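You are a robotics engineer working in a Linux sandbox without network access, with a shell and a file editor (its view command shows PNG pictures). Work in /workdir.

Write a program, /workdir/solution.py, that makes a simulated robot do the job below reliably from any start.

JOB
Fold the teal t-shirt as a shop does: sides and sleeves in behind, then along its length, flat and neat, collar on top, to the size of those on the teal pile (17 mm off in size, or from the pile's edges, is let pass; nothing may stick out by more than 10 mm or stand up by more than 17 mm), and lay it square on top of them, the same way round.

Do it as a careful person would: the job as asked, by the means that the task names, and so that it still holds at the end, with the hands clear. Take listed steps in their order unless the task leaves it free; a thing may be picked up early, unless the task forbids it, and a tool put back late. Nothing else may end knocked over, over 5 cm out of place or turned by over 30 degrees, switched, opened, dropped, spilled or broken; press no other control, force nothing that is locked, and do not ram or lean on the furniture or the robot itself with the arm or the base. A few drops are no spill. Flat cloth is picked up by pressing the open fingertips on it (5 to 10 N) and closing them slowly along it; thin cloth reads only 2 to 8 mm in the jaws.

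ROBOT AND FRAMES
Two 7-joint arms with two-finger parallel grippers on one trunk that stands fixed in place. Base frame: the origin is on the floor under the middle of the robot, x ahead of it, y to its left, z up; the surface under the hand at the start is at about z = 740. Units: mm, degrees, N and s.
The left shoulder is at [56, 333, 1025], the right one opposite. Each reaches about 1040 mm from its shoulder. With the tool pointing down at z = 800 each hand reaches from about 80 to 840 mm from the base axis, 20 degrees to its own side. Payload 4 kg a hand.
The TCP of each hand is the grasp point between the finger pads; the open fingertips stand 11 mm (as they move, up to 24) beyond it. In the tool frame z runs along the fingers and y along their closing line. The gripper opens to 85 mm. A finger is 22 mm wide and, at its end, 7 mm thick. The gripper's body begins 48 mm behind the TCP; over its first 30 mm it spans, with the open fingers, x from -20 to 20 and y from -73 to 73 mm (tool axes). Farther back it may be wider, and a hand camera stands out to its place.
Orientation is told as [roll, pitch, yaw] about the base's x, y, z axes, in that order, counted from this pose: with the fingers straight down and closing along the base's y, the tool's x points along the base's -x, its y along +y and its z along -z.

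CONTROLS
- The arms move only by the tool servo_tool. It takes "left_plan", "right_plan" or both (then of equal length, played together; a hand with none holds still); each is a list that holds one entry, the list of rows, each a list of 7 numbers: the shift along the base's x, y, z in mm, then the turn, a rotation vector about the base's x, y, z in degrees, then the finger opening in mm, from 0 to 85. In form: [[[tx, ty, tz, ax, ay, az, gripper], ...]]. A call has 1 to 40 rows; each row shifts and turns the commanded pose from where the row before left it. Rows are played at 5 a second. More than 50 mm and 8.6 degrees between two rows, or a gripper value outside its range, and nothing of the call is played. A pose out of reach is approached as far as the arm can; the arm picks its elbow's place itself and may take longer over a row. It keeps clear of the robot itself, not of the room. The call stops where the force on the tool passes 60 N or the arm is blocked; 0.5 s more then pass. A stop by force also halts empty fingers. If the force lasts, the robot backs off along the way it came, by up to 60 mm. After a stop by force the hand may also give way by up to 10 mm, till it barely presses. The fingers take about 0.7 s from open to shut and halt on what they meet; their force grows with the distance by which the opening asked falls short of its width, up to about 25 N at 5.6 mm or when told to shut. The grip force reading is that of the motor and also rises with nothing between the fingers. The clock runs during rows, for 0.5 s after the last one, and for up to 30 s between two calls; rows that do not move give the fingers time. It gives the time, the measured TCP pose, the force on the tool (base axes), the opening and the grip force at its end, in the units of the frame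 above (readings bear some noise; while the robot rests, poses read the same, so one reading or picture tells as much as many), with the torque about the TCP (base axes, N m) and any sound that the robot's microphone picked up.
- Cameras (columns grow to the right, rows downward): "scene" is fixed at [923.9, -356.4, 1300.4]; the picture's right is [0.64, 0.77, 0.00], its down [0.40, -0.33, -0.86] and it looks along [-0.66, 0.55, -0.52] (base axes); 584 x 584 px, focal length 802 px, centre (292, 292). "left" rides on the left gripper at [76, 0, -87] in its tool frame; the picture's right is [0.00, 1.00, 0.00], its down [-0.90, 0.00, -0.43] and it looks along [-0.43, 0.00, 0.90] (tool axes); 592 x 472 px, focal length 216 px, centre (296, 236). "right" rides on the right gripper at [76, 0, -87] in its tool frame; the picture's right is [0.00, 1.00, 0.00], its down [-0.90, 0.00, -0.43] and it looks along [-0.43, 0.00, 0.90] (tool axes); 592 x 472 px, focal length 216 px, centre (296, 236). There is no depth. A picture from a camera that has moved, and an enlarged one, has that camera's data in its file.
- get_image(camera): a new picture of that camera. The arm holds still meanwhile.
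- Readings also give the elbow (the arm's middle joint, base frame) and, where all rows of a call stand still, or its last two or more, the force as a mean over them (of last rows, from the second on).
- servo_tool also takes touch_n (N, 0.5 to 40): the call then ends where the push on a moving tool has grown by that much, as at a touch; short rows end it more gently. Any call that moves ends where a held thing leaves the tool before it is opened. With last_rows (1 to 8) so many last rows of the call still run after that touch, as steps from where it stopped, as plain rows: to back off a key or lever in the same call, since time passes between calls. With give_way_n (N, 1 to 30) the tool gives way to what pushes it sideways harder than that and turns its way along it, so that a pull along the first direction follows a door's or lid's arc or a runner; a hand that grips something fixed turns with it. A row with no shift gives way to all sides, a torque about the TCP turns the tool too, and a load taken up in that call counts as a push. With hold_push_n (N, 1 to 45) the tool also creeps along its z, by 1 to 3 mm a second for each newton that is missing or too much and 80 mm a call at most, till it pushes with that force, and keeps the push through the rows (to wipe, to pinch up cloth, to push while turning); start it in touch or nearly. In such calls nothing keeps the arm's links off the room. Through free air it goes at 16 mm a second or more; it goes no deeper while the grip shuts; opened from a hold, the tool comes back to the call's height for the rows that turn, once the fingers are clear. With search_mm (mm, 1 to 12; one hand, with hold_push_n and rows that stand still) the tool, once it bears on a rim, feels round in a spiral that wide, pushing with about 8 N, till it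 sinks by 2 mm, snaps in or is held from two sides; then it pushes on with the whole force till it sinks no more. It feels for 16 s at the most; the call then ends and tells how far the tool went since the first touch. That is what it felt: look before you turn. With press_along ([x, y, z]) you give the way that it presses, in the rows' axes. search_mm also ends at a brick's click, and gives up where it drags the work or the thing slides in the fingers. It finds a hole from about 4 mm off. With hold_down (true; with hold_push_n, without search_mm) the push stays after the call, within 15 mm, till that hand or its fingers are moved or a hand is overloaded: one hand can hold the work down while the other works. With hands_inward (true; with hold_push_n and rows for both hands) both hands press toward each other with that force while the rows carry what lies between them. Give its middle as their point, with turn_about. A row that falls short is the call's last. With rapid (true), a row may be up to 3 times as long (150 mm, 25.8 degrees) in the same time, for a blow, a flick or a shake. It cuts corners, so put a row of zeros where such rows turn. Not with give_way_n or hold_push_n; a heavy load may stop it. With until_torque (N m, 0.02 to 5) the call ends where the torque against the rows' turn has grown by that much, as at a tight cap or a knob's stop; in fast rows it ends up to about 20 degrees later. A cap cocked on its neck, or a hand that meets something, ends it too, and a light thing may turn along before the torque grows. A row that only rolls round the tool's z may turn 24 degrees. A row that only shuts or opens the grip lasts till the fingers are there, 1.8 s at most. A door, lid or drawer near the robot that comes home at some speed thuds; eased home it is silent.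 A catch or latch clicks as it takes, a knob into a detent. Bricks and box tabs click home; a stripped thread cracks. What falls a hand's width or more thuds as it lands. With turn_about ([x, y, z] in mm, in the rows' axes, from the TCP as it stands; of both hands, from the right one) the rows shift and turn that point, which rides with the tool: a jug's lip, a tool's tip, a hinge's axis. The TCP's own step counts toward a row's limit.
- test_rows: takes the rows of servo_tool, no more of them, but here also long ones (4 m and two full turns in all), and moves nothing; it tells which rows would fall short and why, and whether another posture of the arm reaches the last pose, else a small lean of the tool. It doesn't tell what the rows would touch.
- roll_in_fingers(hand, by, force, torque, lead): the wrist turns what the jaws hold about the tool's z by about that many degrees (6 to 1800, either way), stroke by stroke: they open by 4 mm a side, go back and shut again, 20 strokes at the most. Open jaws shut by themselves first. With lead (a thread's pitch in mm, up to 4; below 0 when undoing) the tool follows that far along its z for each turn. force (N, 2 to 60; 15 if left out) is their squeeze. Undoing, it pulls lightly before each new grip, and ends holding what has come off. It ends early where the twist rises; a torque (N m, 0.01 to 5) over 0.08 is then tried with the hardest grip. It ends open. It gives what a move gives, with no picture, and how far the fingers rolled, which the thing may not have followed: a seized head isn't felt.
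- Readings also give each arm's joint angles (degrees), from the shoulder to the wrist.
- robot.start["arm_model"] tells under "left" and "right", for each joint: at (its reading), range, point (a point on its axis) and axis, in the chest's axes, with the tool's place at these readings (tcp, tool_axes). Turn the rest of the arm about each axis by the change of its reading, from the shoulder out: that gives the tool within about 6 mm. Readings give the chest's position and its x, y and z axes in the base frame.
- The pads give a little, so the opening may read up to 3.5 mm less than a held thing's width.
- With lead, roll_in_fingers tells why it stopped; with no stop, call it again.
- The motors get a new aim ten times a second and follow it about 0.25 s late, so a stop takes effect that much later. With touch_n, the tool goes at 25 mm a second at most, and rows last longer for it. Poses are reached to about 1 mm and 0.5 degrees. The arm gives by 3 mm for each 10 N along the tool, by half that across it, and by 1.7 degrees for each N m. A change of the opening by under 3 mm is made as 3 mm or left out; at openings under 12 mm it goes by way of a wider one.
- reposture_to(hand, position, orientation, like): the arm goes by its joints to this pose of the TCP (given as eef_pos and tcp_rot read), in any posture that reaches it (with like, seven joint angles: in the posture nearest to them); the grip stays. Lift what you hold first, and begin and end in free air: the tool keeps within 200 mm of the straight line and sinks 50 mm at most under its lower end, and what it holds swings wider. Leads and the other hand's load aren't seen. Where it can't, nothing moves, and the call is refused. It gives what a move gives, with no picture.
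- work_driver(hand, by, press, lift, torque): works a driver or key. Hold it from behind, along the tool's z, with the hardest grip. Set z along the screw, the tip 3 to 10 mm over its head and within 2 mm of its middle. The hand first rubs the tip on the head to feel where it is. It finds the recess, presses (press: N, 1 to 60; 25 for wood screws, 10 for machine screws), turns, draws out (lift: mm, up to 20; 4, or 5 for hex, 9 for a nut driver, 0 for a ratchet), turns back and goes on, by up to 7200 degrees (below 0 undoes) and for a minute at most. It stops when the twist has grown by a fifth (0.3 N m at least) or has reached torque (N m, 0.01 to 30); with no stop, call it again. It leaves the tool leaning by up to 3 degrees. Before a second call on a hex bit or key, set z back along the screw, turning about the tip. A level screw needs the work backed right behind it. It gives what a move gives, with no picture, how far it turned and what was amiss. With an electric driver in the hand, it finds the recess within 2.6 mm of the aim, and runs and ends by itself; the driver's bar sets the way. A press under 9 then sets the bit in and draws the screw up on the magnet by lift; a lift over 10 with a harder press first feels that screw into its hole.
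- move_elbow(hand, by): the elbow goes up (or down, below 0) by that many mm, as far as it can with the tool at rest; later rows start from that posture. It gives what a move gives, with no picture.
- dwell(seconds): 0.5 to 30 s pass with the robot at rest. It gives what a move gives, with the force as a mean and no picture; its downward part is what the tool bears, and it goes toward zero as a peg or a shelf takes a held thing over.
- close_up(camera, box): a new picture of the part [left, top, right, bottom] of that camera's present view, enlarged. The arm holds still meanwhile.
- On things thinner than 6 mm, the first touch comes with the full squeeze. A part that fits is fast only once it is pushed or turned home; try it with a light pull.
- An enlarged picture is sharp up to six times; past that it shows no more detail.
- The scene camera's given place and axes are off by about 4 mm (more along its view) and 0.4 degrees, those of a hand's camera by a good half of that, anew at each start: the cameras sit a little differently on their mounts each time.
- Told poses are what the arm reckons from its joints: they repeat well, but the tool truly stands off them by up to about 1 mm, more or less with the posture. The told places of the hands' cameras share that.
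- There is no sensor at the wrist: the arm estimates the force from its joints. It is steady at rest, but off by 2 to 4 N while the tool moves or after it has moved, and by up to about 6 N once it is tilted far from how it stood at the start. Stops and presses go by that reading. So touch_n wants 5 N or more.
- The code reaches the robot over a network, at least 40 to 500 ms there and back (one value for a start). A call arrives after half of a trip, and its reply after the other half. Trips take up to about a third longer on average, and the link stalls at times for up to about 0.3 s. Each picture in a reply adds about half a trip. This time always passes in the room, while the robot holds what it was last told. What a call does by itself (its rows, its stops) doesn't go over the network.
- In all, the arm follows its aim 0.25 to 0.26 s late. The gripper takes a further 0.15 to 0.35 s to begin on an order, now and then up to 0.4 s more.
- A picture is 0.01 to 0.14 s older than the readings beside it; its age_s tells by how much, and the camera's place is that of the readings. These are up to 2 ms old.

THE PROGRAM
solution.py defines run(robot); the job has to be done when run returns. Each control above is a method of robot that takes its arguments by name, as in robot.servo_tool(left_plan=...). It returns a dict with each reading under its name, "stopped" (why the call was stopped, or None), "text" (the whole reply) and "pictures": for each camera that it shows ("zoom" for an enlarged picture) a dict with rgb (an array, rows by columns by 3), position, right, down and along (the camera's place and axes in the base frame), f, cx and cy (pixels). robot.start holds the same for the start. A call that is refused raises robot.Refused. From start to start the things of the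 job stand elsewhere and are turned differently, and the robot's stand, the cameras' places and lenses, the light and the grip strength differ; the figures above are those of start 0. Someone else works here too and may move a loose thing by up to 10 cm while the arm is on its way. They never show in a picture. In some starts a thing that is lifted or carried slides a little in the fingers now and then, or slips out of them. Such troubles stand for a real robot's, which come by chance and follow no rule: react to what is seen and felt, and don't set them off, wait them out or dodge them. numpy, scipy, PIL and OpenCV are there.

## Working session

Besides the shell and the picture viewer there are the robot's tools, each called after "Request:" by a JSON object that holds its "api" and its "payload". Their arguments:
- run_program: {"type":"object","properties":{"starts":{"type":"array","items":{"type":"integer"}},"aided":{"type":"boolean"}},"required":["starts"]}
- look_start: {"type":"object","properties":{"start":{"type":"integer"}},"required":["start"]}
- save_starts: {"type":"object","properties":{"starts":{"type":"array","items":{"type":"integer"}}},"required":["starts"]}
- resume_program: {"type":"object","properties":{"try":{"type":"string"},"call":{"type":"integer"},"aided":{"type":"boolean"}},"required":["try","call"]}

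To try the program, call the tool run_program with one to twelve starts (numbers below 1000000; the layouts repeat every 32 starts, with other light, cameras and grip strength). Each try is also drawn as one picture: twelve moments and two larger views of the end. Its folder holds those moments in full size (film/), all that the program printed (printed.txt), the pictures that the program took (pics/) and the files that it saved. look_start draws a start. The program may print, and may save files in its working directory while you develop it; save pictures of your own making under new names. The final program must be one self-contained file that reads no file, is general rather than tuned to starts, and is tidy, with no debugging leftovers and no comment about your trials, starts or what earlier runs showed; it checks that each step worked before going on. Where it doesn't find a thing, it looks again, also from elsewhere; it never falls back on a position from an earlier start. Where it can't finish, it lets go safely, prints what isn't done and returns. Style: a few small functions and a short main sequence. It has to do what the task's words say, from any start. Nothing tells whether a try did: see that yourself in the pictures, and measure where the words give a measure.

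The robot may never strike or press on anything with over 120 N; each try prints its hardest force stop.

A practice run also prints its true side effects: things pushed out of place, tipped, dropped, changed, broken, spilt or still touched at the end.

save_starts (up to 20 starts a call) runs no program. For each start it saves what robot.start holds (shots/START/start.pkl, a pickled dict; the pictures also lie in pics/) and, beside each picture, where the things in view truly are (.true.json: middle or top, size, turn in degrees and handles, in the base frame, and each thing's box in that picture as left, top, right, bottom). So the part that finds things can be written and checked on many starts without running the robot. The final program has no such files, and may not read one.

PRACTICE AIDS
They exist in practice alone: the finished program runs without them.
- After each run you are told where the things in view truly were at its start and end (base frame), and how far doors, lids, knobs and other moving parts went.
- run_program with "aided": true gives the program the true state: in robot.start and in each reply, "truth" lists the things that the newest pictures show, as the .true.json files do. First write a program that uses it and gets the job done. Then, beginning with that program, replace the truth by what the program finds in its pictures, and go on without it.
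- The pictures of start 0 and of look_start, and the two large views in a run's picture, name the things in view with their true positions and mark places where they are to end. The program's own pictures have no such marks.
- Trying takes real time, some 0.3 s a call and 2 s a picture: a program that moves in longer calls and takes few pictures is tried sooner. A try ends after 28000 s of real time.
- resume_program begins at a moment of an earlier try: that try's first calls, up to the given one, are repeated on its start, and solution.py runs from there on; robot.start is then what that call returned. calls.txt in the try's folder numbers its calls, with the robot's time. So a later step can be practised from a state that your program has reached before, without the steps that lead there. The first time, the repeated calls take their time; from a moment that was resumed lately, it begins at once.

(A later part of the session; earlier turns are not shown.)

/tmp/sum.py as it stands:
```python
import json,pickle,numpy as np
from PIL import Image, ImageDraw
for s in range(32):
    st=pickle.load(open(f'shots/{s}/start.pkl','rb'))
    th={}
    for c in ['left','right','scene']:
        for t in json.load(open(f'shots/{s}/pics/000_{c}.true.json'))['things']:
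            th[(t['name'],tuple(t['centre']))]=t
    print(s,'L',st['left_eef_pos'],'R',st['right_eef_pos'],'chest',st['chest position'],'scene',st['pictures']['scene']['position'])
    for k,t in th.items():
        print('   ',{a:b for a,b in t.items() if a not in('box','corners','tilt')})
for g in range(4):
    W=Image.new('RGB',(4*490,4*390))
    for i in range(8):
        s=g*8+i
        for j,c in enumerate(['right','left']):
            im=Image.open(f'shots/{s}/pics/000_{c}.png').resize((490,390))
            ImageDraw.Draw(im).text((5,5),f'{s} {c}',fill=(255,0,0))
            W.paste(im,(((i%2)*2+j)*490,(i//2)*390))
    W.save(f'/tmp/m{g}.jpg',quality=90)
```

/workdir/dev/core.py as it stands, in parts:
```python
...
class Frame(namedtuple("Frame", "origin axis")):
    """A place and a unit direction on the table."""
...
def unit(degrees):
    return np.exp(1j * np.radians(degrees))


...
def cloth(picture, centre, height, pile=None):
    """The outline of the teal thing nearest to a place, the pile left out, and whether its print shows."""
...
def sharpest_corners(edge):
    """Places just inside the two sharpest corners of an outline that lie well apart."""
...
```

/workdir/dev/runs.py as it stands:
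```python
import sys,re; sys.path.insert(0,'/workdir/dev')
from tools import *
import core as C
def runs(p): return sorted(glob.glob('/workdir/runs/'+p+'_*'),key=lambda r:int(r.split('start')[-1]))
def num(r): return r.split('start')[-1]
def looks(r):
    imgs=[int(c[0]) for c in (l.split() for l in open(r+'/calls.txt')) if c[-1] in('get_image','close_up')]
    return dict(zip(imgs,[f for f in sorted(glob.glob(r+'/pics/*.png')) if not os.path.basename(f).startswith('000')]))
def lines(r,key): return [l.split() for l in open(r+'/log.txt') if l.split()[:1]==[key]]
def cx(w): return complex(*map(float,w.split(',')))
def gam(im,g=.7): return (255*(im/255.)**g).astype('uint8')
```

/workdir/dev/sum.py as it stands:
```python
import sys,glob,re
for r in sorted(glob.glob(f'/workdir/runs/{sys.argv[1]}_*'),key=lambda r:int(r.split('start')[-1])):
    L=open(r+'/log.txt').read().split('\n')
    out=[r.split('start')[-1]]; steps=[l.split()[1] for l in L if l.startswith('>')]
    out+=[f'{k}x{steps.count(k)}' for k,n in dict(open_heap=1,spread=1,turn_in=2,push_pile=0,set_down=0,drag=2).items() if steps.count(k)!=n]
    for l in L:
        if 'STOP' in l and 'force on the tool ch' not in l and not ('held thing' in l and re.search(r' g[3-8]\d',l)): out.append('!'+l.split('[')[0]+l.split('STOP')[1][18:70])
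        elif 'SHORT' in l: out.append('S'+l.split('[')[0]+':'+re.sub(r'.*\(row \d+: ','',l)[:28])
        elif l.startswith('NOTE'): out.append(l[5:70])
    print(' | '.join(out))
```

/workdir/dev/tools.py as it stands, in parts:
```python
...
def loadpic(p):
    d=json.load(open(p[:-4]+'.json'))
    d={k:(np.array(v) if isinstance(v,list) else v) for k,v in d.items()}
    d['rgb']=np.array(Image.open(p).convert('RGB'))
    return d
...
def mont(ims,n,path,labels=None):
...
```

View /tmp/o.jpg

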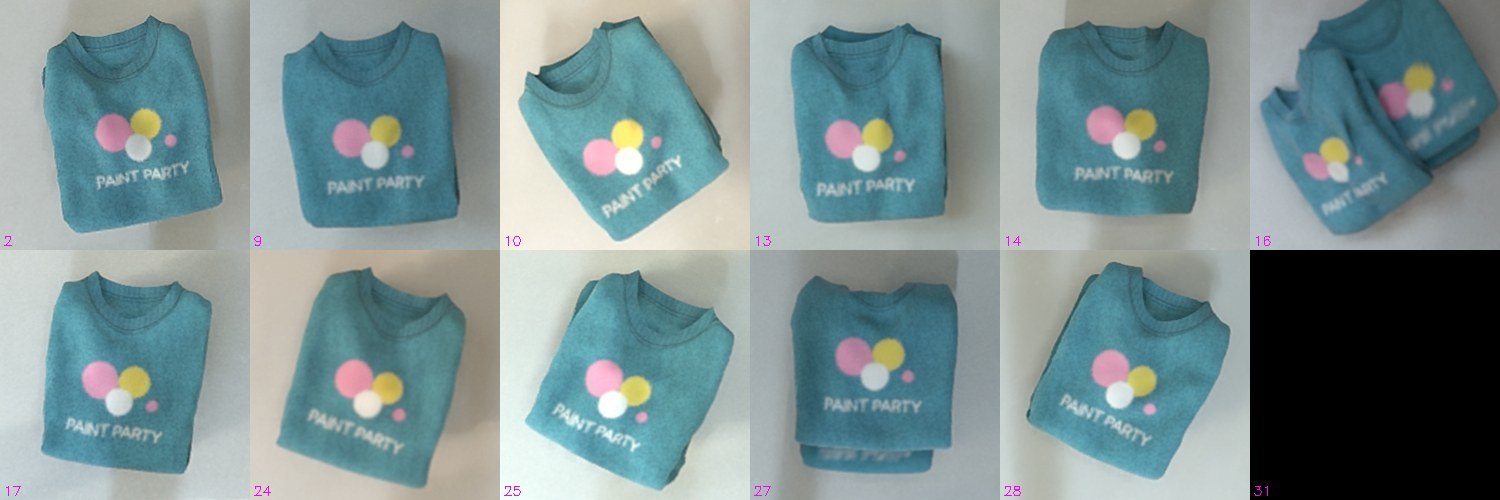

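```bash
cd /workdir/dev; python3 sum.py 028 | cut -c1-330; for s in 10 16; do sed -n '/> stack/,$p' ../runs/030_start$s/log.txt | cut -c1-150 | awk 'NR<48' | sed 's/ j[-0-9,]*//g'; echo; done | head -110; ls ../runs/030_start10/pics | tail -12; ls ../runs/030_start10/film
```

```text
1 | cl 45 | W 170 174 173 176 176 171 | P 222x 177 177 174 | L -108..119 90/94 97/90 97/87 max 102/94 pile+1-2 z847 | Z 41 39 39 38 38 38 38 39 37 36 | F -106..119 87/93 96/91 98/92 max 101/94 pile+1-2 z836
6 | push_pilex1 | cl 25 | W 180 177 173 173 173 159 | P 222x 179 179 183 | L -108..115 100/88 101/90 99/91 max 103/95 pile-0-2 z842 | Z 38 35 34 34 34 34 34 34 33 33 | F -108..120 97/87 102/90 102/96 max 105/96 pile-0-2 z833
8 | cl 25 | S42:the arm would meet the other | W 164 167 166 167 169 164 | P 215x 170 172 171 | L -101..119 96/82 97/84 99/87 max 99/92 pile-3-1 z852 | Z 43 40 39 39 39 39 39 39 39 38 | F -102..120 90/78 96/82 94/86 max 97/89 pile-2-1 z838
11 | set_downx1 | cl 25 | S39:the arm would meet the other | S46:the arm would meet the other | S49:the arm would meet the other | W 180 176 174 177 179 177 | P 228x 183 185 183 | L -105..125 96/104 101/98 106/92 max 107/104 pile-3-2 z844 | Z 42 40 39 39 39 39 39 39 38 38 | F -107..123 92/103 100/98 108/96 max 109/103 pile-2-2 z
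20 | cl 25 | S37:the arm would meet the other | S44:the arm would meet the other | S55:the arm would meet the other | W 165 163 160 162 167 169 | P 224x 162 170 171 | L -108..112 85/87 86/84 92/82 max 92/88 pile+1-4 z846 | Z 43 42 41 42 42 42 42 42 38 36 | F -106..118 81/84 90/83 91/84 max 93/86 pile+2-4 z836
21 | cl 25 | W 174 176 174 176 176 173 | P 228x 177 182 186 | L -115..115 84/102 92/99 96/92 max 97/102 pile+1-2 z845 | !109(right hand): the held thing left the tool; the comm | Z 39 40 40 40 40 40 40 40 41 40 | F -118..120 88/95 95/93 102/91 max 102/95 pile+4-2 z840
23 | cl 45 | W 165 167 167 170 174 174 | P 230x 173 176 174 | L -109..121 93/92 97/92 96/90 max 99/95 pile-1-2 z845 | !105(right hand): the held thing left the tool; the comm | Z 39 36 35 35 35 34 34 34 34 34 | F -111..124 89/92 95/94 97/95 max 98/97 pile+0-2 z834
29 | cl 45 | W 164 166 165 168 175 174 | P 223x 178 176 171 | L -110..118 92/92 92/93 94/91 max 94/95 pile-0+1 z850 | Z 42 38 37 37 36 37 37 37 36 36 | F -104..122 91/90 93/91 93/92 max 94/94 pile-0+1 z836
30 | cl 25 | W 174 176 173 171 173 164 | P 227x 178 179 185 | L -109..115 93/93 94/91 101/87 max 101/93 pile+1-0 z848 | Z 42 39 38 38 38 38 36 36 35 35 | F -108..117 95/92 97/91 101/89 max 102/92 pile+1-0 z835
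68 | cl 45 | W 168 170 169 171 173 176 | P 226x 180 177 182 | L -99..124 91/97 92/93 94/90 max 94/97 pile-5+2 z845 | Z 41 39 37 37 37 37 37 37 36 36 | F -100..124 87/96 91/93 95/95 max 96/97 pile-4+2 z836
76 | push_pilex2 | cl 25 | W 164 167 167 168 171 164 | P 232x 173 179 177 | L -119..114 91/88 95/91 96/89 max 98/92 pile+2+0 z837 | Z 35 35 34 34 34 34 34 34 33 32 | F -121..118 88/90 93/93 95/90 max 96/94 pile+1+0 z832
83 | cl 45 | W 159 163 163 167 171 170 | P 231x 168 170 172 | L -110..115 85/89 88/89 89/84 max 91/90 pile-1-1 z849 | Z 40 39 38 38 38 38 38 38 37 35 | F -113..118 84/86 88/87 92/86 max 92/88 pile+0-1 z835
> stack 71
72[218|1867] L 679,117,260,-5,t22 F1,-2,-1 g6.3/25 R 670,9,259,-5,t22 F2,4,-2 g6.3/20 
73[220|1885] R 671,9,259,-5,t22 F1,4,-1 g6.3/20  move_elbow
74[223|1938] L 525,-205,259,32,t22 F3,1,-1 g6.3/24 R 579,-293,260,32,t10 F1,3,-1 g6.1/19 
75[224|1958] R 579,-294,260,32,t10 F2,3,-1 g6.1/20  move_elbow
76[230|2064] L 652,-228,83,32,t30 F2,-0,1 g6.3/24 R 707,-315,80,32,t22 F2,3,-2 g6.1/19 
77[234|2110] L 639,-208,190,32,t30 F2,2,-1 g40.3/0 R 719,-335,191,32,t22 F2,2,-3 g40.3/0 
78[238|2116] L 499,333,290,-0,t9 F2,0,-1 g84.8/0 
> pat 78
79[240|2119] R 685,-261,113,32,t0 F-1,1,0 g84.8/0 
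80[243|2170] R 687,-260,69,32,t0 F-2,3,18 g86.1/3 
81[245|2203] R 683,-263,100,32,t0 F2,2,-2 g84.8/0 
82[246|2219] R 685,-262,111,32,t0 F2,1,-1 g84.8/0 
83[248|2225] R 656,-279,112,32,t0 F1,3,-1 g85.3/0 
84[250|2288] R 657,-280,69,32,t1 F-4,2,18 g86.1/2 
85[252|2324] R 654,-280,100,32,t0 F1,1,-0 g85.3/0 
86[253|2329] R 656,-280,111,32,t0 F-0,2,-1 g84.8/0 
87[254|2331] R 626,-299,113,32,t0 F1,1,-2 g85.3/0 
88[257|2376] R 628,-299,69,32,t1 F-5,2,18 g86.3/3 
89[259|2395] R 625,-298,99,32,t1 F2,3,-0 g84.8/0 
90[260|2399] R 626,-299,112,32,t0 F1,2,-1 g85.3/0 
91[262|2401] R 656,-280,112,32,t0 F0,2,-1 g30.0/0 
92[265|2450] R 657,-279,72,32,t0 F-3,3,18 g30.9/3 
93[266|2473] R 654,-281,100,32,t0 F1,3,0 g30.0/0 STOP stopped in row 1 (right hand): the held thing left the tool; the comma
94[268|2475] R 655,-280,111,32,t0 F2,1,0 g30.0/0 
95[269|2477] R 709,-300,112,32,t0 F-0,3,-0 g60.1/0 
96[272|2512] R 712,-301,67,32,t1 F-2,-0,18 g61.9/6 
97[274|2528] R 706,-299,97,32,t0 F-1,2,-0 g59.2/0 STOP stopped in row 1 (right hand): the held thing left the tool; the comma
98[275|2530] R 709,-299,111,32,t0 F1,2,-1 g59.2/0 
99[276|2532] R 662,-224,112,32,t0 F-0,3,-1 g59.2/0 
100[279|2573] R 664,-224,67,32,t1 F-2,0,18 g61.5/8 
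101[281|2600] R 659,-223,98,32,t1 F1,1,-0 g59.2/0 STOP stopped in row 1 (right hand): the held thing left the tool; the comma
102[282|2603] R 662,-223,112,32,t0 F1,1,1 g59.2/0 
103[284|2604] R 595,-268,112,32,t0 F1,2,-2 g59.2/0 
104[286|2657] R 597,-269,69,32,t1 F-2,1,18 g61.5/8 
105[288|2679] R 594,-268,100,32,t1 F0,1,-2 g59.2/0 STOP stopped in row 1 (right hand): the held thing left the tool; the comma
106[289|2681] R 595,-268,113,32,t0 F0,2,-1 g59.2/0 
107[291|2683] R 544,-300,111,32,t0 F1,2,-1 g59.2/0 
108[294|2776] R 546,-299,67,32,t1 F-1,2,19 g61.5/6 
109[295|2806] R 542,-301,102,32,t0 F2,2,-1 g59.2/0 STOP stopped in row 1 (right hand): the held thing left the tool; the comma
110[296|2808] R 545,-301,113,32,t0 F1,4,-1 g59.2/0 
111[298|2811] R 588,-371,111,32,t0 F1,3,-2 g59.2/0 
112[301|2891] R 590,-374,65,32,t1 F-2,-1,18 g61.1/6 
113[302|2924] R 587,-368,102,32,t0 F1,2,-0 g59.2/0 STOP stopped in row 2 (right hand): the held thing left the tool; the comma
114[303|2928] R 589,-371,112,32,t0 F0,2,-1 g59.2/0 
115[306|2932] L 498,334,290,-0,t9 F0,0,-1 g84.8/0 R 554,-253,291,0,t9 F-0,2,-0 g85.3/0 
118[309|2938] L 498,333,290,-0,t9 F0,0,-2 g84.8/0 R 603,-329,289,0,t9 F2,3,1 g85.3/0 

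> stack 78
79[206|1791] L 582,171,256,-3,t22 F-2,-1,1 g6.0/25 R 577,72,255,-3,t22 F1,2,-5 g6.8/23 
80[210|1862] L 381,-155,256,30,t22 F0,-1,-1 g6.0/25 R 426,-236,255,30,t10 F1,1,-2 g6.8/23 
81[214|1961] L 509,-183,82,30,t30 F-3,0,3 g6.0/24 R 555,-263,80,30,t22 F0,-0,-2 g6.8/23 
82[218|2002] L 496,-163,190,30,t29 F-3,-1,1 g40.5/0 R 566,-283,193,30,t22 F0,-2,-4 g40.5/0 
83[221|2006] L 499,333,289,-0,t9 F-2,-1,2 g84.8/0 
> pat 83
84[223|2009] R 540,-215,112,30,t0 F0,1,-1 g85.2/0 
85[226|2057] R 542,-214,69,30,t1 F-2,1,18 g86.0/2 
86[226|2071] R 537,-216,101,30,t0 F0,-0,-3 g85.2/0 
87[227|2079] R 540,-214,112,30,t0 F-0,0,-3 g85.2/0 
88[228|2080] R 510,-232,112,30,t0 F-0,2,-4 g85.2/0 
89[231|2133] R 511,-231,70,30,t0 F-4,2,18 g86.0/3 
90[232|2152] R 508,-234,102,30,t1 F0,-1,-3 g85.2/0 STOP stopped in row 1 (right hand): the held thing left the tool; the comma
91[233|2155] R 510,-232,112,30,t0 F-0,-0,-4 g85.2/0 
92[234|2157] R 479,-249,112,30,t0 F0,1,-2 g85.2/0 
93[236|2205] R 481,-250,70,30,t1 F-1,-2,17 g86.0/3 
94[237|2220] R 478,-248,103,30,t1 F0,0,-2 g85.2/0 STOP stopped in row 1 (right hand): the held thing left the tool; the comma
95[238|2223] R 479,-250,112,30,t0 F-1,0,-2 g85.2/0 
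96[239|2224] R 510,-232,112,30,t0 F0,-1,-3 g29.9/0 
97[242|2285] R 510,-231,72,30,t0 F-3,-1,19 g28.1/4 
98[243|2308] R 509,-233,102,30,t1 F1,0,-3 g30.4/0 STOP stopped in row 1 (right hand): the held thing left the tool; the comma
99[243|2311] R 510,-232,113,30,t0 F1,0,-3 g30.4/0 
100[245|2313] R 562,-254,111,30,t0 F-0,1,-3 g60.4/0 
101[247|2366] R 565,-255,68,30,t0 F-4,-1,19 g60.4/7 
102[248|2381] R 560,-253,99,30,t1 F-0,0,-2 g58.8/0 STOP stopped in row 1 (right hand): the held thing left the tool; the comma
103[249|2382] R 562,-253,112,30,t0 F1,-1,-3 g58.8/0 
104[250|2384] R 517,-176,113,30,t0 F-0,-1,-2 g58.8/0 
105[253|2425] R 521,-177,66,30,t1 F-1,-2,18 g61.5/9 
106[254|2441] R 514,-175,101,30,t1 F0,1,-3 g58.8/0 STOP stopped in row 2 (right hand): the held thing left the tool; the comma
107[255|2442] R 518,-176,112,30,t0 F-1,1,-4 g58.8/0 
108[256|2444] R 449,-218,111,30,t0 F0,1,-1 g58.8/0 
109[259|2498] R 452,-220,64,30,t1 F1,-3,14 g61.2/9 
110[261|2534] R 452,-220,64,30,t1 F1,-2,17 g62.4/9 
111[262|2550] R 446,-217,103,30,t1 F0,0,-3 g50.8/0 STOP stopped in row 2 (right hand): the held thing left the tool; the comma
112[263|2557] R 449,-218,112,30,t0 F-1,-1,-3 g60.0/0 
113[264|2559] R 398,-247,111,30,t0 F0,0,-2 g60.0/0 
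114[267|2698] R 398,-246,62,30,t0 F-3,2,13 g62.4/8 
115[270|2776] R 398,-245,59,30,t1 F-2,4,16 g62.7/11 
116[271|2803] R 398,-251,105,30,t0 F0,-0,-3 g60.0/0 STOP stopped in row 2 (right hand): the held thing left the tool; the comma
117[272|2808] R 397,-248,112,30,t0 F-1,-1,-2 g60.0/0 
118[273|2810] R 440,-321,111,30,t0 F0,-1,-2 g60.0/0 
119[275|2927] R 440,-324,61,30,t1 F-6,-4,14 g62.1/7 
120[277|2961] R 440,-323,61,30,t1 F-5,-5,18 g62.1/7 
121[278|2976] R 439,-319,103,30,t1 F-2,0,-4 g58.8/0 STOP stopped in row 2 (right hand): the held thing left the tool; the comma
122[279|2984] R 439,-321,112,30,t0 F-1,0,-4 g58.8/0 
123[281|2987] L 497,334,290,-0,t9 F-1,1,1 g84.8/0 R 410,-202,290,-0,t9 F-1,2,-3 g84.8/0 

148_right.json
148_right.png
149_zoom.json
149_zoom.png
151_right.json
151_right.png
152_zoom.json
152_zoom.png
155_right.json
155_right.png
157_right.json
157_right.png
00_0s.png
01_24s.png
02_42s.png
03_62s.png
04_80s.png
05_100s.png
06_135s.png
07_164s.png
08_199s.png
09_238s.png
10_281s.png
11_315s.png
```

```bash
cd /workdir/dev; grep -v '^[0-9]' ../runs/030_start31/log.txt | cut -c1-140 | head -20; python3 - <<'P'
from runs import *
r=runs('030'); r=[x for x in r if x.endswith('start31')][0]
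P=sorted(glob.glob(r+'/pics/*_left.png')+glob.glob(r+'/pics/*_right.png'))
print([p.split('/')[-1] for p in P])
ims=[cv2.resize(cv2.imread(p)[:380,100:492,::-1],(310,300)) for p in P[3:]]
mont(ims,5,'/tmp/o.jpg')
P
```

```text
NOTE low False
> survey 0
  FIND 6 right 620,-260 h-0 z53 face True s -108..138 t -129..104 [[585, 88, 741], [566, 72, 741], [585, 3, 741], [512, 102, 747], [638, 35,
pile 640,-272 -26.7
work 375,101 -0.0
  FIND 8 left 560,60 h-0 z12 face True s -86..105 t -106..116 [[585, 88, 741], [566, 72, 741], [585, 3, 741], [512, 102, 747], [638, 35, 750
> open_heap 8
  FIND 18 left 600,101 h-0 z5 face True s -147..270 t -261..-75 [[814, -105, 742], [705, -100, 742], [525, -28, 741], [871, -4, 748], [673, 
> open_heap 18
  FIND 28 left 600,101 h-0 z5 face True s -156..110 t -218..147 [[679, 86, 745], [707, -83, 742], [623, -52, 741], [464, 244, 760], [597, 36
> open_heap 28
  FIND 39 left 600,101 h-0 z5 face False s -146..150 t -242..244 [[664, 67, 749], [476, -128, 748], [751, 0, 750], [464, 340, 761], [638, 23
> open_heap 39
  FIND 50 left 600,101 h-0 z5 face False s -144..156 t -248..240 [[667, 59, 748], [474, -139, 745], [757, -22, 750], [471, 342, 747], [658, 
> open_heap 50
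  FIND 60 left 600,101 h-0 z5 face False s -150..152 t -255..241 [[659, 60, 749], [475, -144, 744], [753, -17, 748], [467, 342, 747], [652, 
> open_heap 60
  FIND 70 left 600,101 h-0 z5 face False s -152..143 t -249..247 [[653, 71, 750], [478, -139, 745], [745, -16, 747], [471, 347, 756], [655, 
NOTE TROUBLE the shirt does not lie flat
> set_down 70
['000_left.png', '000_right.png', '005_right.png', '006_left.png', '008_right.png', '011_left.png', '025_left.png', '040_left.png', '055_left.png', '070_left.png', '082_left.png', '095_left.png']
```

View /tmp/o.jpg

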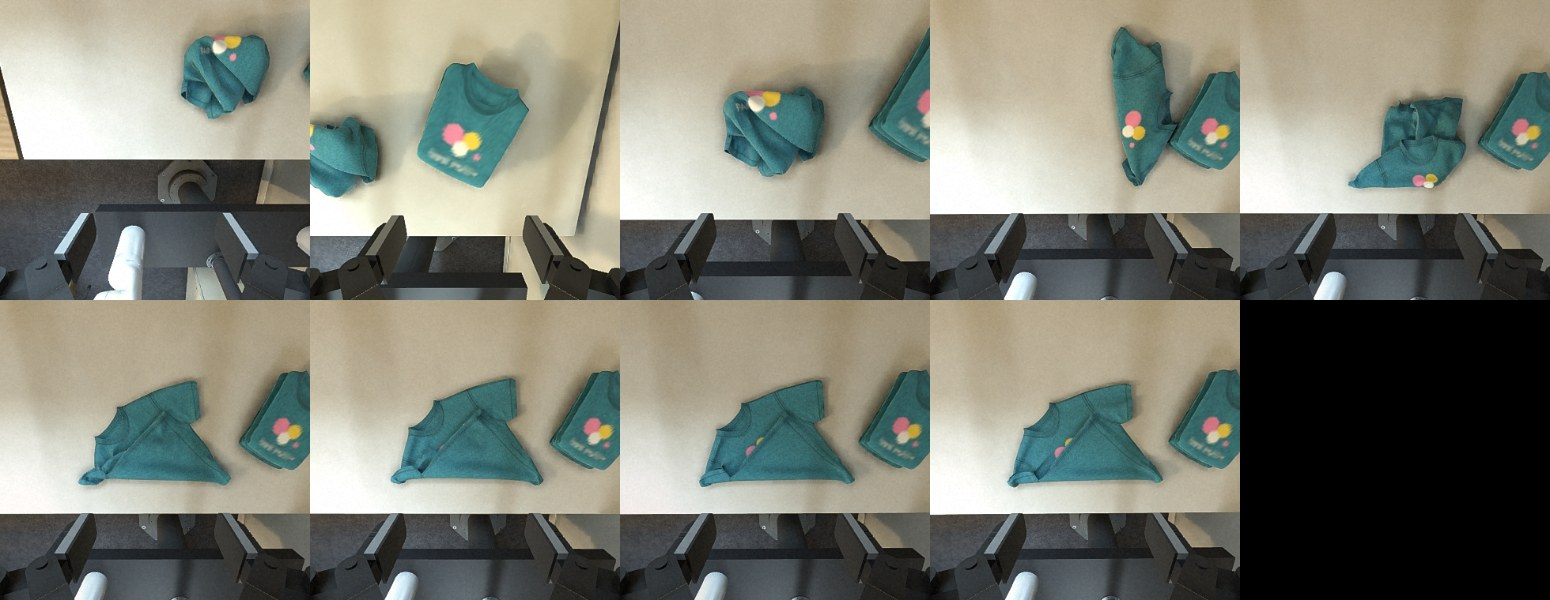

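```bash
cd /workdir/dev; sed -n '/> open_heap 8/,/> open_heap 28/p' ../runs/030_start31/log.txt | cut -c1-220; grep -E "^(1[3-7])\b" ../runs/030_start31/calls.txt | cut -c1-200; for s in 14 2 10; do sed -n '/> open_heap/,/FIND/p' ../runs/030_start$s/log.txt | cut -c1-170| head -11; done
```

```text
> open_heap 8
9[31|40] L 541,154,27,-47,t24 F1,-1,-2 g30.0/0 j-6,42,-25 R 535,-17,26,43,t24 F-1,-1,0 g29.6/0 j23,42,-10 
10[33|69] L 542,153,2,-47,t24 F-0,-1,8 g30.3/0 j-4,44,-22 R 536,-17,4,43,t25 F-1,-1,7 g30.0/0 j24,45,-9 
11[40|219] L 544,153,2,-47,t24 F1,-1,7 g4.1/4 j-4,45,-23 R 538,-17,4,43,t25 F-1,-1,7 g4.4/23 j24,45,-9 
12[41|241] L 541,153,10,-47,t24 F0,-1,-1 g3.7/3 j-5,44,-24 R 535,-17,11,43,t24 F1,-0,-1 g4.1/23 j24,44,-10 
13[44|290] L 615,188,450,-18,t25 F0,-1,-3 g3.7/2 j-4,22,-31 R 614,14,450,18,t28 F-1,-0,-0 g4.1/22 j33,31,-6 
14[49|372] L 616,281,450,-18,t25 F0,-1,-0 g2.2/0 j-19,20,-33 R 616,-78,450,18,t26 F-1,-1,-1 g4.1/22 j22,24,-7 STOP stopped in row 20 (left hand): the force on the tool changed by as muc
15[54|453] L 475,276,5,-18,t24 F1,-2,-1 g0.0/19 j-1,36,-4 R 475,-73,6,18,t23 F1,-1,0 g4.1/23 j44,39,11 
16[57|487] L 461,280,115,-18,t24 F-1,-1,-2 g30.0/0 j-23,19,-30 R 462,-78,117,18,t24 F-2,1,-0 g30.0/0 j44,22,10 
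17[60|491] L 540,101,430,0,t9 F1,-0,-1 g85.1/0 j14,29,-30 R 498,-333,289,-0,t9 F-1,-1,-1 g85.1/0 j9,12,12 
  FIND 18 left 600,101 h-0 z5 face True s -147..270 t -261..-75 [[814, -105, 742], [705, -100, 742], [525, -28, 741], [871, -4, 748], [673, -151, 742]] 785.0
> open_heap 18
19[65|509] L 850,-1,26,-23,t33 F0,-0,-1 g30.0/0 j15,72,-25 R 592,-33,27,30,t18 F-1,1,-1 g30.0/0 j29,46,-0 
20[67|548] L 851,-1,2,-23,t33 F-2,-2,7 g30.0/1 j16,74,-24 R 594,-33,7,30,t18 F-2,-1,7 g30.3/0 j29,48,0 
21[74|660] L 854,-1,2,-23,t34 F1,0,7 g4.1/9 j16,74,-24 R 595,-33,7,29,t18 F1,-1,7 g4.4/6 j29,48,0 
22[75|679] L 850,-1,6,-23,t33 F0,-1,-1 g3.7/8 j16,73,-24 R 592,-34,15,29,t18 F0,0,-1 g4.1/5 j29,47,0 
23[79|740] L 615,230,450,-18,t25 F1,-4,0 g3.3/23 j-15,22,-39 R 615,-28,450,18,t25 F-1,3,-0 g4.4/6 j32,29,4 
24[81|766] L 615,239,450,-18,t25 F1,-7,-2 g3.7/23 j-17,21,-39 R 614,-36,450,18,t26 F-1,4,-0 g3.7/23 j32,28,4 STOP stopped in row 5 (left hand): the force on the tool changed by as much
25[86|823] L 477,235,7,-18,t24 F2,-4,1 g3.7/22 j14,36,5 R 480,-32,10,18,t24 F2,3,4 g3.3/22 j50,40,13 
26[90|875] L 462,242,115,-18,t23 F1,-1,-1 g30.3/0 j-9,18,-22 R 464,-39,116,17,t23 F-1,0,0 g30.3/0 j54,26,18 
27[92|880] L 540,101,429,0,t9 F0,-1,-1 g85.1/0 j18,28,-21 R 497,-333,289,0,t9 F0,-0,0 g85.1/0 j16,13,21 
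  FIND 28 left 600,101 h-0 z5 face True s -156..110 t -218..147 [[679, 86, 745], [707, -83, 742], [623, -52, 741], [464, 244, 760], [597, 36, 765]] 789.0
> open_heap 28
13 44.1 s servo_tool
14 49.1 s servo_tool
15 54.0 s servo_tool
16 56.9 s servo_tool
17 59.6 s servo_tool
> open_heap 8
9[31|44] L 512,77,26,-48,t24 F2,-0,-3 g30.0/0 j10,40,-18 R 503,-95,26,42,t24 F0,-1,1 g30.5/0 j13,38,-14 
10[34|78] L 514,77,2,-48,t25 F1,2,8 g30.5/0 j12,43,-16 R 503,-95,3,42,t24 F-1,-1,6 g30.8/1 j15,41,-12 
11[40|214] L 514,76,2,-48,t24 F2,-2,7 g4.1/4 j12,43,-16 R 505,-95,3,42,t25 F2,0,7 g4.3/21 j14,41,-12 
12[41|237] L 513,78,9,-48,t24 F1,-0,-0 g4.1/5 j11,42,-17 R 503,-96,11,42,t24 F-0,-1,-1 g4.3/22 j14,40,-13 
13[44|290] L 571,87,450,-18,t25 F2,-0,-0 g3.5/5 j14,19,-22 R 570,-87,450,18,t25 F-1,-1,-0 g4.3/22 j17,19,-17 
14[49|356] L 571,170,451,-18,t26 F2,-3,-1 g4.1/5 j2,14,-20 R 570,-171,450,18,t25 F-1,0,-1 g4.3/22 j6,14,-16 STOP stopped in row 19 (right hand): the force on the tool cha
15[54|435] L 430,166,5,-18,t21 F2,-2,2 g4.1/5 j32,35,8 R 431,-166,6,18,t21 F2,-0,-0 g4.3/22 j31,35,7 
16[57|481] L 418,170,115,-18,t21 F2,-1,-0 g30.0/0 j26,15,0 R 419,-170,116,18,t21 F0,-1,-1 g30.5/0 j29,15,3 
17[60|489] L 496,0,430,-0,t9 F1,-1,-1 g85.3/0 j39,31,-3 R 499,-333,290,0,t9 F-0,0,-1 g85.3/0 j5,13,7 
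  FIND 18 left 556,-0 h-0 z5 face True s -146..128 t -184..207 [[674, 109, 745], [665, -177, 746], [481, -131, 741], [464, 207, 745], [588, -14, 746]] 770.0
> open_heap 8
9[28|37] L 480,194,26,-37,t24 F2,1,1 g29.9/0 j-3,36,-18 R 504,23,26,53,t24 F-0,0,1 g30.4/0 j25,43,-15 
10[30|67] L 481,194,2,-37,t24 F-0,2,6 g30.4/0 j-2,40,-16 R 504,23,3,53,t24 F-1,-1,7 g30.4/0 j26,45,-13 
11[37|215] L 481,193,1,-37,t24 F1,1,6 g4.0/9 j-2,40,-17 R 506,24,3,53,t24 F-1,-1,8 g4.0/25 j26,46,-13 
12[38|235] L 480,194,9,-37,t24 F2,1,-1 g3.5/9 j-2,38,-17 R 504,23,10,53,t24 F-0,0,-2 g4.0/25 j25,44,-14 
13[41|287] L 567,149,451,-18,t25 F2,0,-1 g3.5/9 j2,15,-26 R 566,-25,451,18,t25 F0,-0,-0 g3.5/25 j28,23,-12 
14[45|352] L 568,229,451,-18,t26 F1,-2,-2 g3.3/25 j-10,12,-24 R 567,-102,450,18,t25 F0,1,1 g4.0/25 j18,17,-12 STOP stopped in row 18 (left hand): the force on the tool ch
15[50|424] L 428,223,6,-18,t18 F4,-1,1 g3.3/25 j14,34,-1 R 428,-99,6,18,t24 F2,2,2 g3.5/25 j48,37,16 
16[53|468] L 416,227,114,-18,t17 F1,1,-1 g30.4/0 j2,15,-14 R 414,-104,115,18,t23 F-0,-0,-1 g29.7/0 j48,18,14 
17[56|473] L 492,62,430,0,t9 F2,3,-1 g84.7/0 j26,24,-17 R 498,-333,290,0,t9 F-0,-0,-0 g85.1/0 j12,12,15 
  FIND 18 left 552,62 h-0 z5 face True s -141..134 t -182..213 [[678, 192, 742], [658, -93, 742], [483, -75, 741], [466, 268, 742], [588, 48, 746]] 768.0
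> open_heap 8
9[30|37] L 541,149,27,-23,t24 F1,1,0 g29.6/0 j17,37,-3 R 607,-17,26,67,t24 F-0,2,-3 g29.6/0 j8,52,-24 
10[33|65] L 542,149,2,-23,t25 F2,1,7 g29.6/0 j20,41,0 R 609,-16,2,67,t24 F-0,-0,7 g30.0/1 j8,54,-23 
11[36|121] L 543,148,2,-23,t25 F0,2,7 g2.3/35 j20,41,0 R 610,-16,2,67,t24 F1,1,6 g4.0/35 j8,54,-23 
12[38|169] L 541,149,11,-23,t24 F3,0,-1 g2.3/35 j19,39,-1 R 607,-17,7,67,t24 F1,2,-2 g4.0/35 j8,54,-24 
13[42|247] L 665,166,449,-21,t25 F2,1,-0 g2.3/34 j2,30,-27 R 656,-10,450,15,t32 F2,2,-2 g3.6/35 j30,31,-3 
14[47|355] L 670,249,450,-21,t26 F3,-2,1 g2.7/35 j-9,29,-28 R 651,-94,449,15,t28 F1,4,-1 g4.0/35 j21,27,-4 STOP stopped in row 19 (left hand): the force on the tool chang
15[52|453] L 531,253,6,-21,t23 F3,-1,2 g2.3/35 j-1,39,-8 R 513,-83,6,15,t24 F0,4,1 g3.6/34 j39,40,10 
16[54|495] L 517,259,115,-21,t23 F2,1,-1 g29.6/0 j-14,24,-25 R 500,-88,117,15,t23 F0,1,1 g29.6/0 j40,25,10 
17[57|498] L 587,81,429,-3,t15 F4,3,-0 g85.3/0 j21,32,-19 R 498,-333,289,0,t9 F1,2,-1 g85.3/0 j8,12,11 
  FIND 18 left 646,78 h-3 z5 face True s -148..130 t -192..209 [[778, 198, 742], [744, -73, 756], [574, -55, 743], [556, 294, 741], [674, 69, 746]] 765.0
```

```bash
cd /workdir/dev; python3 - <<'P'
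from runs import *
r='/workdir/runs/030_start31'
P=sorted(glob.glob(r+'/film/*'));print(P[:5])
ims=[cv2.resize(cv2.imread(p)[:,:,::-1],(400,400)) for p in P[:4]]
mont(ims,4,'/tmp/o2.jpg')
P
```

```text
['/workdir/runs/030_start31/film/00_0s.png', '/workdir/runs/030_start31/film/01_18s.png', '/workdir/runs/030_start31/film/02_40s.png', '/workdir/runs/030_start31/film/03_57s.png', '/workdir/runs/030_start31/film/04_74s.png']
```

View /tmp/o2.jpg

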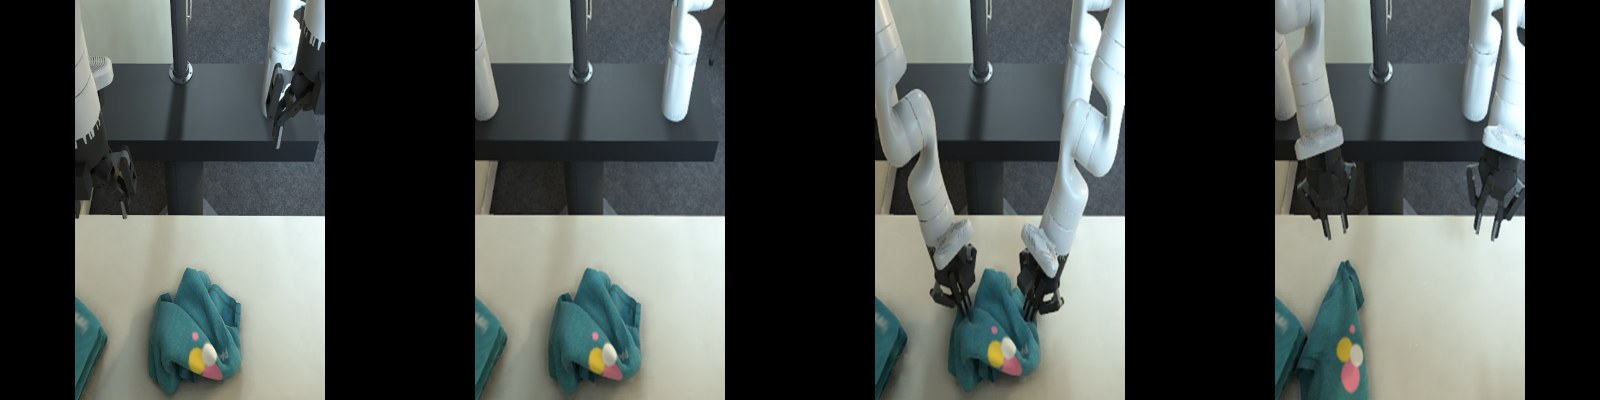

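```bash
cd /workdir/dev; python3 - <<'P'
import glob,re,collections
stat=collections.defaultdict(list); lost=[]
for f in sorted(glob.glob('/workdir/runs/0[23]*/log.txt')):
    step=None; prev={}
    for l in open(f):
        if l.startswith('>'): step=l.split()[1]
        for h,z,g,F in re.findall(r'([LR]) -?\d+,-?\d+,(-?\d+),\S+ F\S+ g([\d.]+)/(\d+)',l):
            g=float(g);F=int(F);z=int(z)
            if h in prev and 1<prev[h][0]<10 and g<.6 and prev[h][2]>30: lost.append((f.split('/')[3],step,h,prev[h],l.split('[')[0]))
            if 1<g<10 and z>30: stat[step,h].append(F)
            prev[h]=(g,F,z)
import numpy as np
for k,v in stat.items(): v=np.array(v); print(k,len(v),'<4: %.2f <8: %.2f <15: %.2f'%((v<4).mean(),(v<8).mean(),(v<15).mean()))
for l in lost: print(l)
P
```

```text
(None, 'L') 277 <4: 0.01 <8: 0.14 <15: 0.31
(None, 'R') 299 <4: 0.00 <8: 0.10 <15: 0.17
('open_heap', 'L') 88 <4: 0.02 <8: 0.28 <15: 0.60
('open_heap', 'R') 88 <4: 0.00 <8: 0.01 <15: 0.08
('set_down', 'L') 3 <4: 0.00 <8: 0.00 <15: 0.00
('set_down', 'R') 3 <4: 0.00 <8: 0.00 <15: 0.00
('spread', 'L') 91 <4: 0.00 <8: 0.00 <15: 0.02
('spread', 'R') 90 <4: 0.00 <8: 0.00 <15: 0.00
('take_packet', 'L') 74 <4: 0.00 <8: 0.00 <15: 0.05
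('take_packet', 'R') 74 <4: 0.00 <8: 0.01 <15: 0.14
('stack', 'L') 102 <4: 0.00 <8: 0.00 <15: 0.06
('stack', 'R') 117 <4: 0.00 <8: 0.03 <15: 0.15
('turn_in', 'L') 8 <4: 0.00 <8: 0.00 <15: 0.00
('turn_in', 'R') 3 <4: 0.00 <8: 0.00 <15: 0.67
('023_start22', None, 'L', (3.8, 9, 315), '14')
('030_start31', 'open_heap', 'L', (2.2, 0, 450), '15')
```

```bash
cd /workdir/dev; python3 - <<'P'
import glob,re,numpy as np,ast
rows=[]
for f in sorted(glob.glob('/workdir/runs/0[23]*/log.txt')):
    L=open(f).read().split('\n')
    T=None
    for i,l in enumerate(L):
        if 'FIND' in l and '[[' in l and T is None: 
            try: T=np.array(ast.literal_eval(l[l.index('[['):l.index(']]')+2]))
            except Exception: pass
        m=re.search(r'L (-?\d+),(-?\d+),(-?\d+),(-?\d+),t(\d+) F\S+ g([\d.]+)/(\d+).* R (-?\d+),(-?\d+),(-?\d+),(-?\d+),t(\d+) F\S+ g([\d.]+)/(\d+)',l)
        if m and T is not None and 1<float(m[6])<10 and int(m[3])<8:
            c=T[:,0]+1j*T[:,1]; ax=(c[4]-c[3])/abs(c[4]-c[3])
            p=(int(m[1])+1j*int(m[2])-c[3])/ax; side=(int(m[4])-np.degrees(np.angle(ax))+180)%360-180
            nxt=[re.search(r'L \S+ F\S+ g([\d.]+)/(\d+)',x) for x in L[i+1:i+5]]
            rows.append((round(side),f.split('/')[3].replace('start',''),'%d,%d'%(p.real,p.imag),m[6]+'/'+m[7],' '.join(x[1]+'/'+x[2] for x in nxt if x)))
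            break
for r in sorted(rows):
    if r[1][:3]>='023': print(*r)
P
```

```text
-98 027_36 165,-28 2.4/15 2.4/15 1.9/40 1.9/41
-58 027_37 5,58 3.5/6 3.2/6 3.2/6 3.5/6 3.2/6
-54 030_16 5,62 3.2/17 3.2/17 3.2/16 3.2/17 2.7/17
-51 028_23 5,64 3.6/8 3.6/8 3.6/8 3.9/9 3.6/8
-49 027_50 3,63 3.2/13 3.2/13 3.2/12 3.2/12 3.2/12
-48 028_20 3,61 3.4/13 3.0/12 3.0/12 3.4/13 3.0/12
-43 027_54 1,56 2.4/42 2.4/43 2.4/43 2.4/43 2.4/43
-40 027_44 8,62 3.2/12 3.2/12 3.2/11 3.2/12 3.2/12
-39 028_76 2,56 3.2/8 3.2/7 3.2/8 3.2/7 2.8/7
-38 030_25 0,59 3.2/6 3.2/6 3.2/6 3.2/6 3.2/6
-37 028_68 2,60 4.0/5 4.0/5 4.0/5 4.0/6 4.0/5
-37 028_8 4,56 3.6/7 3.2/6 3.2/6 3.6/6 3.2/6
-33 028_11 1,64 3.2/26 3.2/26 3.2/26 3.2/25 3.2/26
-31 027_60 3,61 3.2/6 3.2/5 3.2/5 3.2/6 3.2/5
-31 030_28 0,61 2.4/31 2.4/31 2.4/30 2.4/31 2.4/31
-27 027_45 2,57 2.5/33 2.5/33 2.5/33 2.5/33 2.5/33
-27 030_13 5,58 3.1/7 3.1/7 3.1/7 3.6/8 3.6/8
-26 030_17 2,63 4.0/10 3.6/9 3.6/9 4.0/9 3.6/9
-21 027_59 2,66 3.9/13 3.6/12 3.6/12 3.6/12 3.6/12
-21 030_9 7,64 4.0/8 4.0/8 4.0/8 3.2/23 3.2/23
-20 027_42 -3,61 4.0/6 4.0/6 4.0/6 4.4/6 4.4/6
-20 027_47 5,62 4.0/7 4.0/7 3.5/7 4.0/8 4.0/8
-20 027_58 3,63 4.0/8 4.0/8 4.0/7 4.0/8 4.0/8
-20 028_1 0,60 3.1/23 3.1/24 3.1/22 3.1/23 3.1/23
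-20 028_21 3,66 4.1/8 4.1/8 3.6/8 4.1/8 3.6/8
-20 028_6 4,60 2.3/16 2.3/16 2.3/17 2.3/17 2.3/16
-20 030_14 6,60 4.1/4 4.1/5 3.5/5 4.1/5 4.1/5
-20 030_2 1,65 4.0/9 3.5/9 3.5/9 3.3/25 3.3/25
-20 030_24 4,61 3.6/10 3.6/10 3.6/10 3.2/28 3.2/28
-20 030_27 2,59 4.0/6 4.0/5 4.0/6 4.0/7 4.0/6
-19 027_51 3,59 3.2/12 3.2/11 2.9/10 3.2/11 2.9/11
-19 028_29 9,59 3.2/7 3.2/7 3.2/7 3.5/8 3.2/8
-19 028_30 5,59 3.6/5 3.1/5 3.1/4 3.1/5 3.1/5
-19 028_83 4,61 4.0/10 4.0/9 3.6/9 4.0/10 4.0/9
-19 030_10 4,59 2.3/35 2.3/35 2.3/34 2.7/35 2.3/35
-19 030_31 4,60 4.1/4 3.7/3 3.7/2 2.2/0 0.0/19
```

```bash
cd /workdir/dev; sed -n 8,18p ../runs/023_start22/log.txt | cut -c1-170; python3 - <<'P'
import glob,re,numpy as np
out=[]
for f in sorted(glob.glob('/workdir/runs/0[23][078]*/log.txt')):
    for l in open(f):
        m=re.search(r'L (-?\d+),(-?\d+),(4[45]\d),.*R (-?\d+),(-?\d+),.*STOP',l)
        if m: out.append(round(abs(complex(int(m[1])-int(m[4]),int(m[2])-int(m[5])))/2)); break
print(sorted(out))
from runs import *
pic=loadpic('/workdir/runs/030_start31/pics/025_left.png')
e,f=C.cloth(pic,600+101j,5,C.Frame(640-272j,C.unit(-26.7)))
print(C.sharpest_corners(e))
im=np.zeros((500,400,3),'uint8')
for p in e: cv2.circle(im,(int(150-p.imag),int(900-p.real)),1,(255,255,255),-1)
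for p in C.sharpest_corners(e): cv2.circle(im,(int(150-p.imag),int(900-p.real)),4,(0,0,255),-1)
cv2.imwrite('/tmp/o.jpg',im)
P
```

```text
9[30|68] L 565,-61,26,-98,t24 F0,-1,1 g30.4/0 e305 R 476,-129,26,26,t24 F-3,0,1 g30.4/0 e-224 
10[33|147] L 565,-62,7,-98,t24 F-0,-0,7 g30.4/1 e303 R 476,-129,2,26,t24 F-3,-2,6 g30.4/0 e-208 
11[40|408] L 565,-63,6,-98,t24 F-2,-0,7 g4.5/11 e302 R 477,-127,2,26,t24 F-3,0,7 g4.5/33 e-210 
12[40|454] L 564,-62,13,-97,t24 F-0,-1,-0 g3.8/10 e303 R 477,-130,11,26,t24 F-2,0,1 g4.5/33 e-217 
13[43|531] L 564,-61,315,-97,t24 F-1,-0,-1 g3.8/9 e287 R 476,-129,311,26,t24 F-3,1,1 g4.5/33 e-330 
14[46|620] L 564,102,449,-19,t25 F-2,-0,2 g0.0/26 e326 R 560,-98,450,17,t25 F-2,1,0 g4.5/33 e-302 STOP stopped in row 10 (left hand): the held thing left the tool;
15[52|730] L 567,242,449,-19,t25 F-1,0,2 g0.0/27 e361 R 557,-238,449,17,t26 F-3,0,-0 g4.5/33 e-338 
16[56|813] L 425,239,5,-19,t18 F-1,-1,3 g0.0/27 e299 R 417,-230,6,17,t14 F0,-1,2 g3.8/32 e-290 
17[60|858] L 416,244,115,-19,t18 F-0,-1,1 g30.1/0 e357 R 409,-234,116,17,t14 F-2,-0,-0 g30.1/0 e-320 
18[62|863] L 486,3,430,-1,t9 F0,0,2 g85.1/0 e227 R 400,-333,379,0,t9 F-1,-0,-1 g85.1/0 e-335 
  SHOT 20 lay1 face False [[735, -262, 745], [644, -231, 804], [470, -281, 746], [727, -130, 741], [618, -179, 763]] 809.0 0.3
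[69, 126, 142, 165, 166, 166, 169, 169, 169, 170, 170, 171, 171, 172, 172, 172, 173, 173, 174, 174, 174, 174, 174, 175, 175, 176, 176, 176, 176, 177, 177, 178, 178, 179, 179, 180]
[np.complex128(849.7288785805271-1.7415988984300368j), np.complex128(470.65132163158137-69.23605690277668j)]
```

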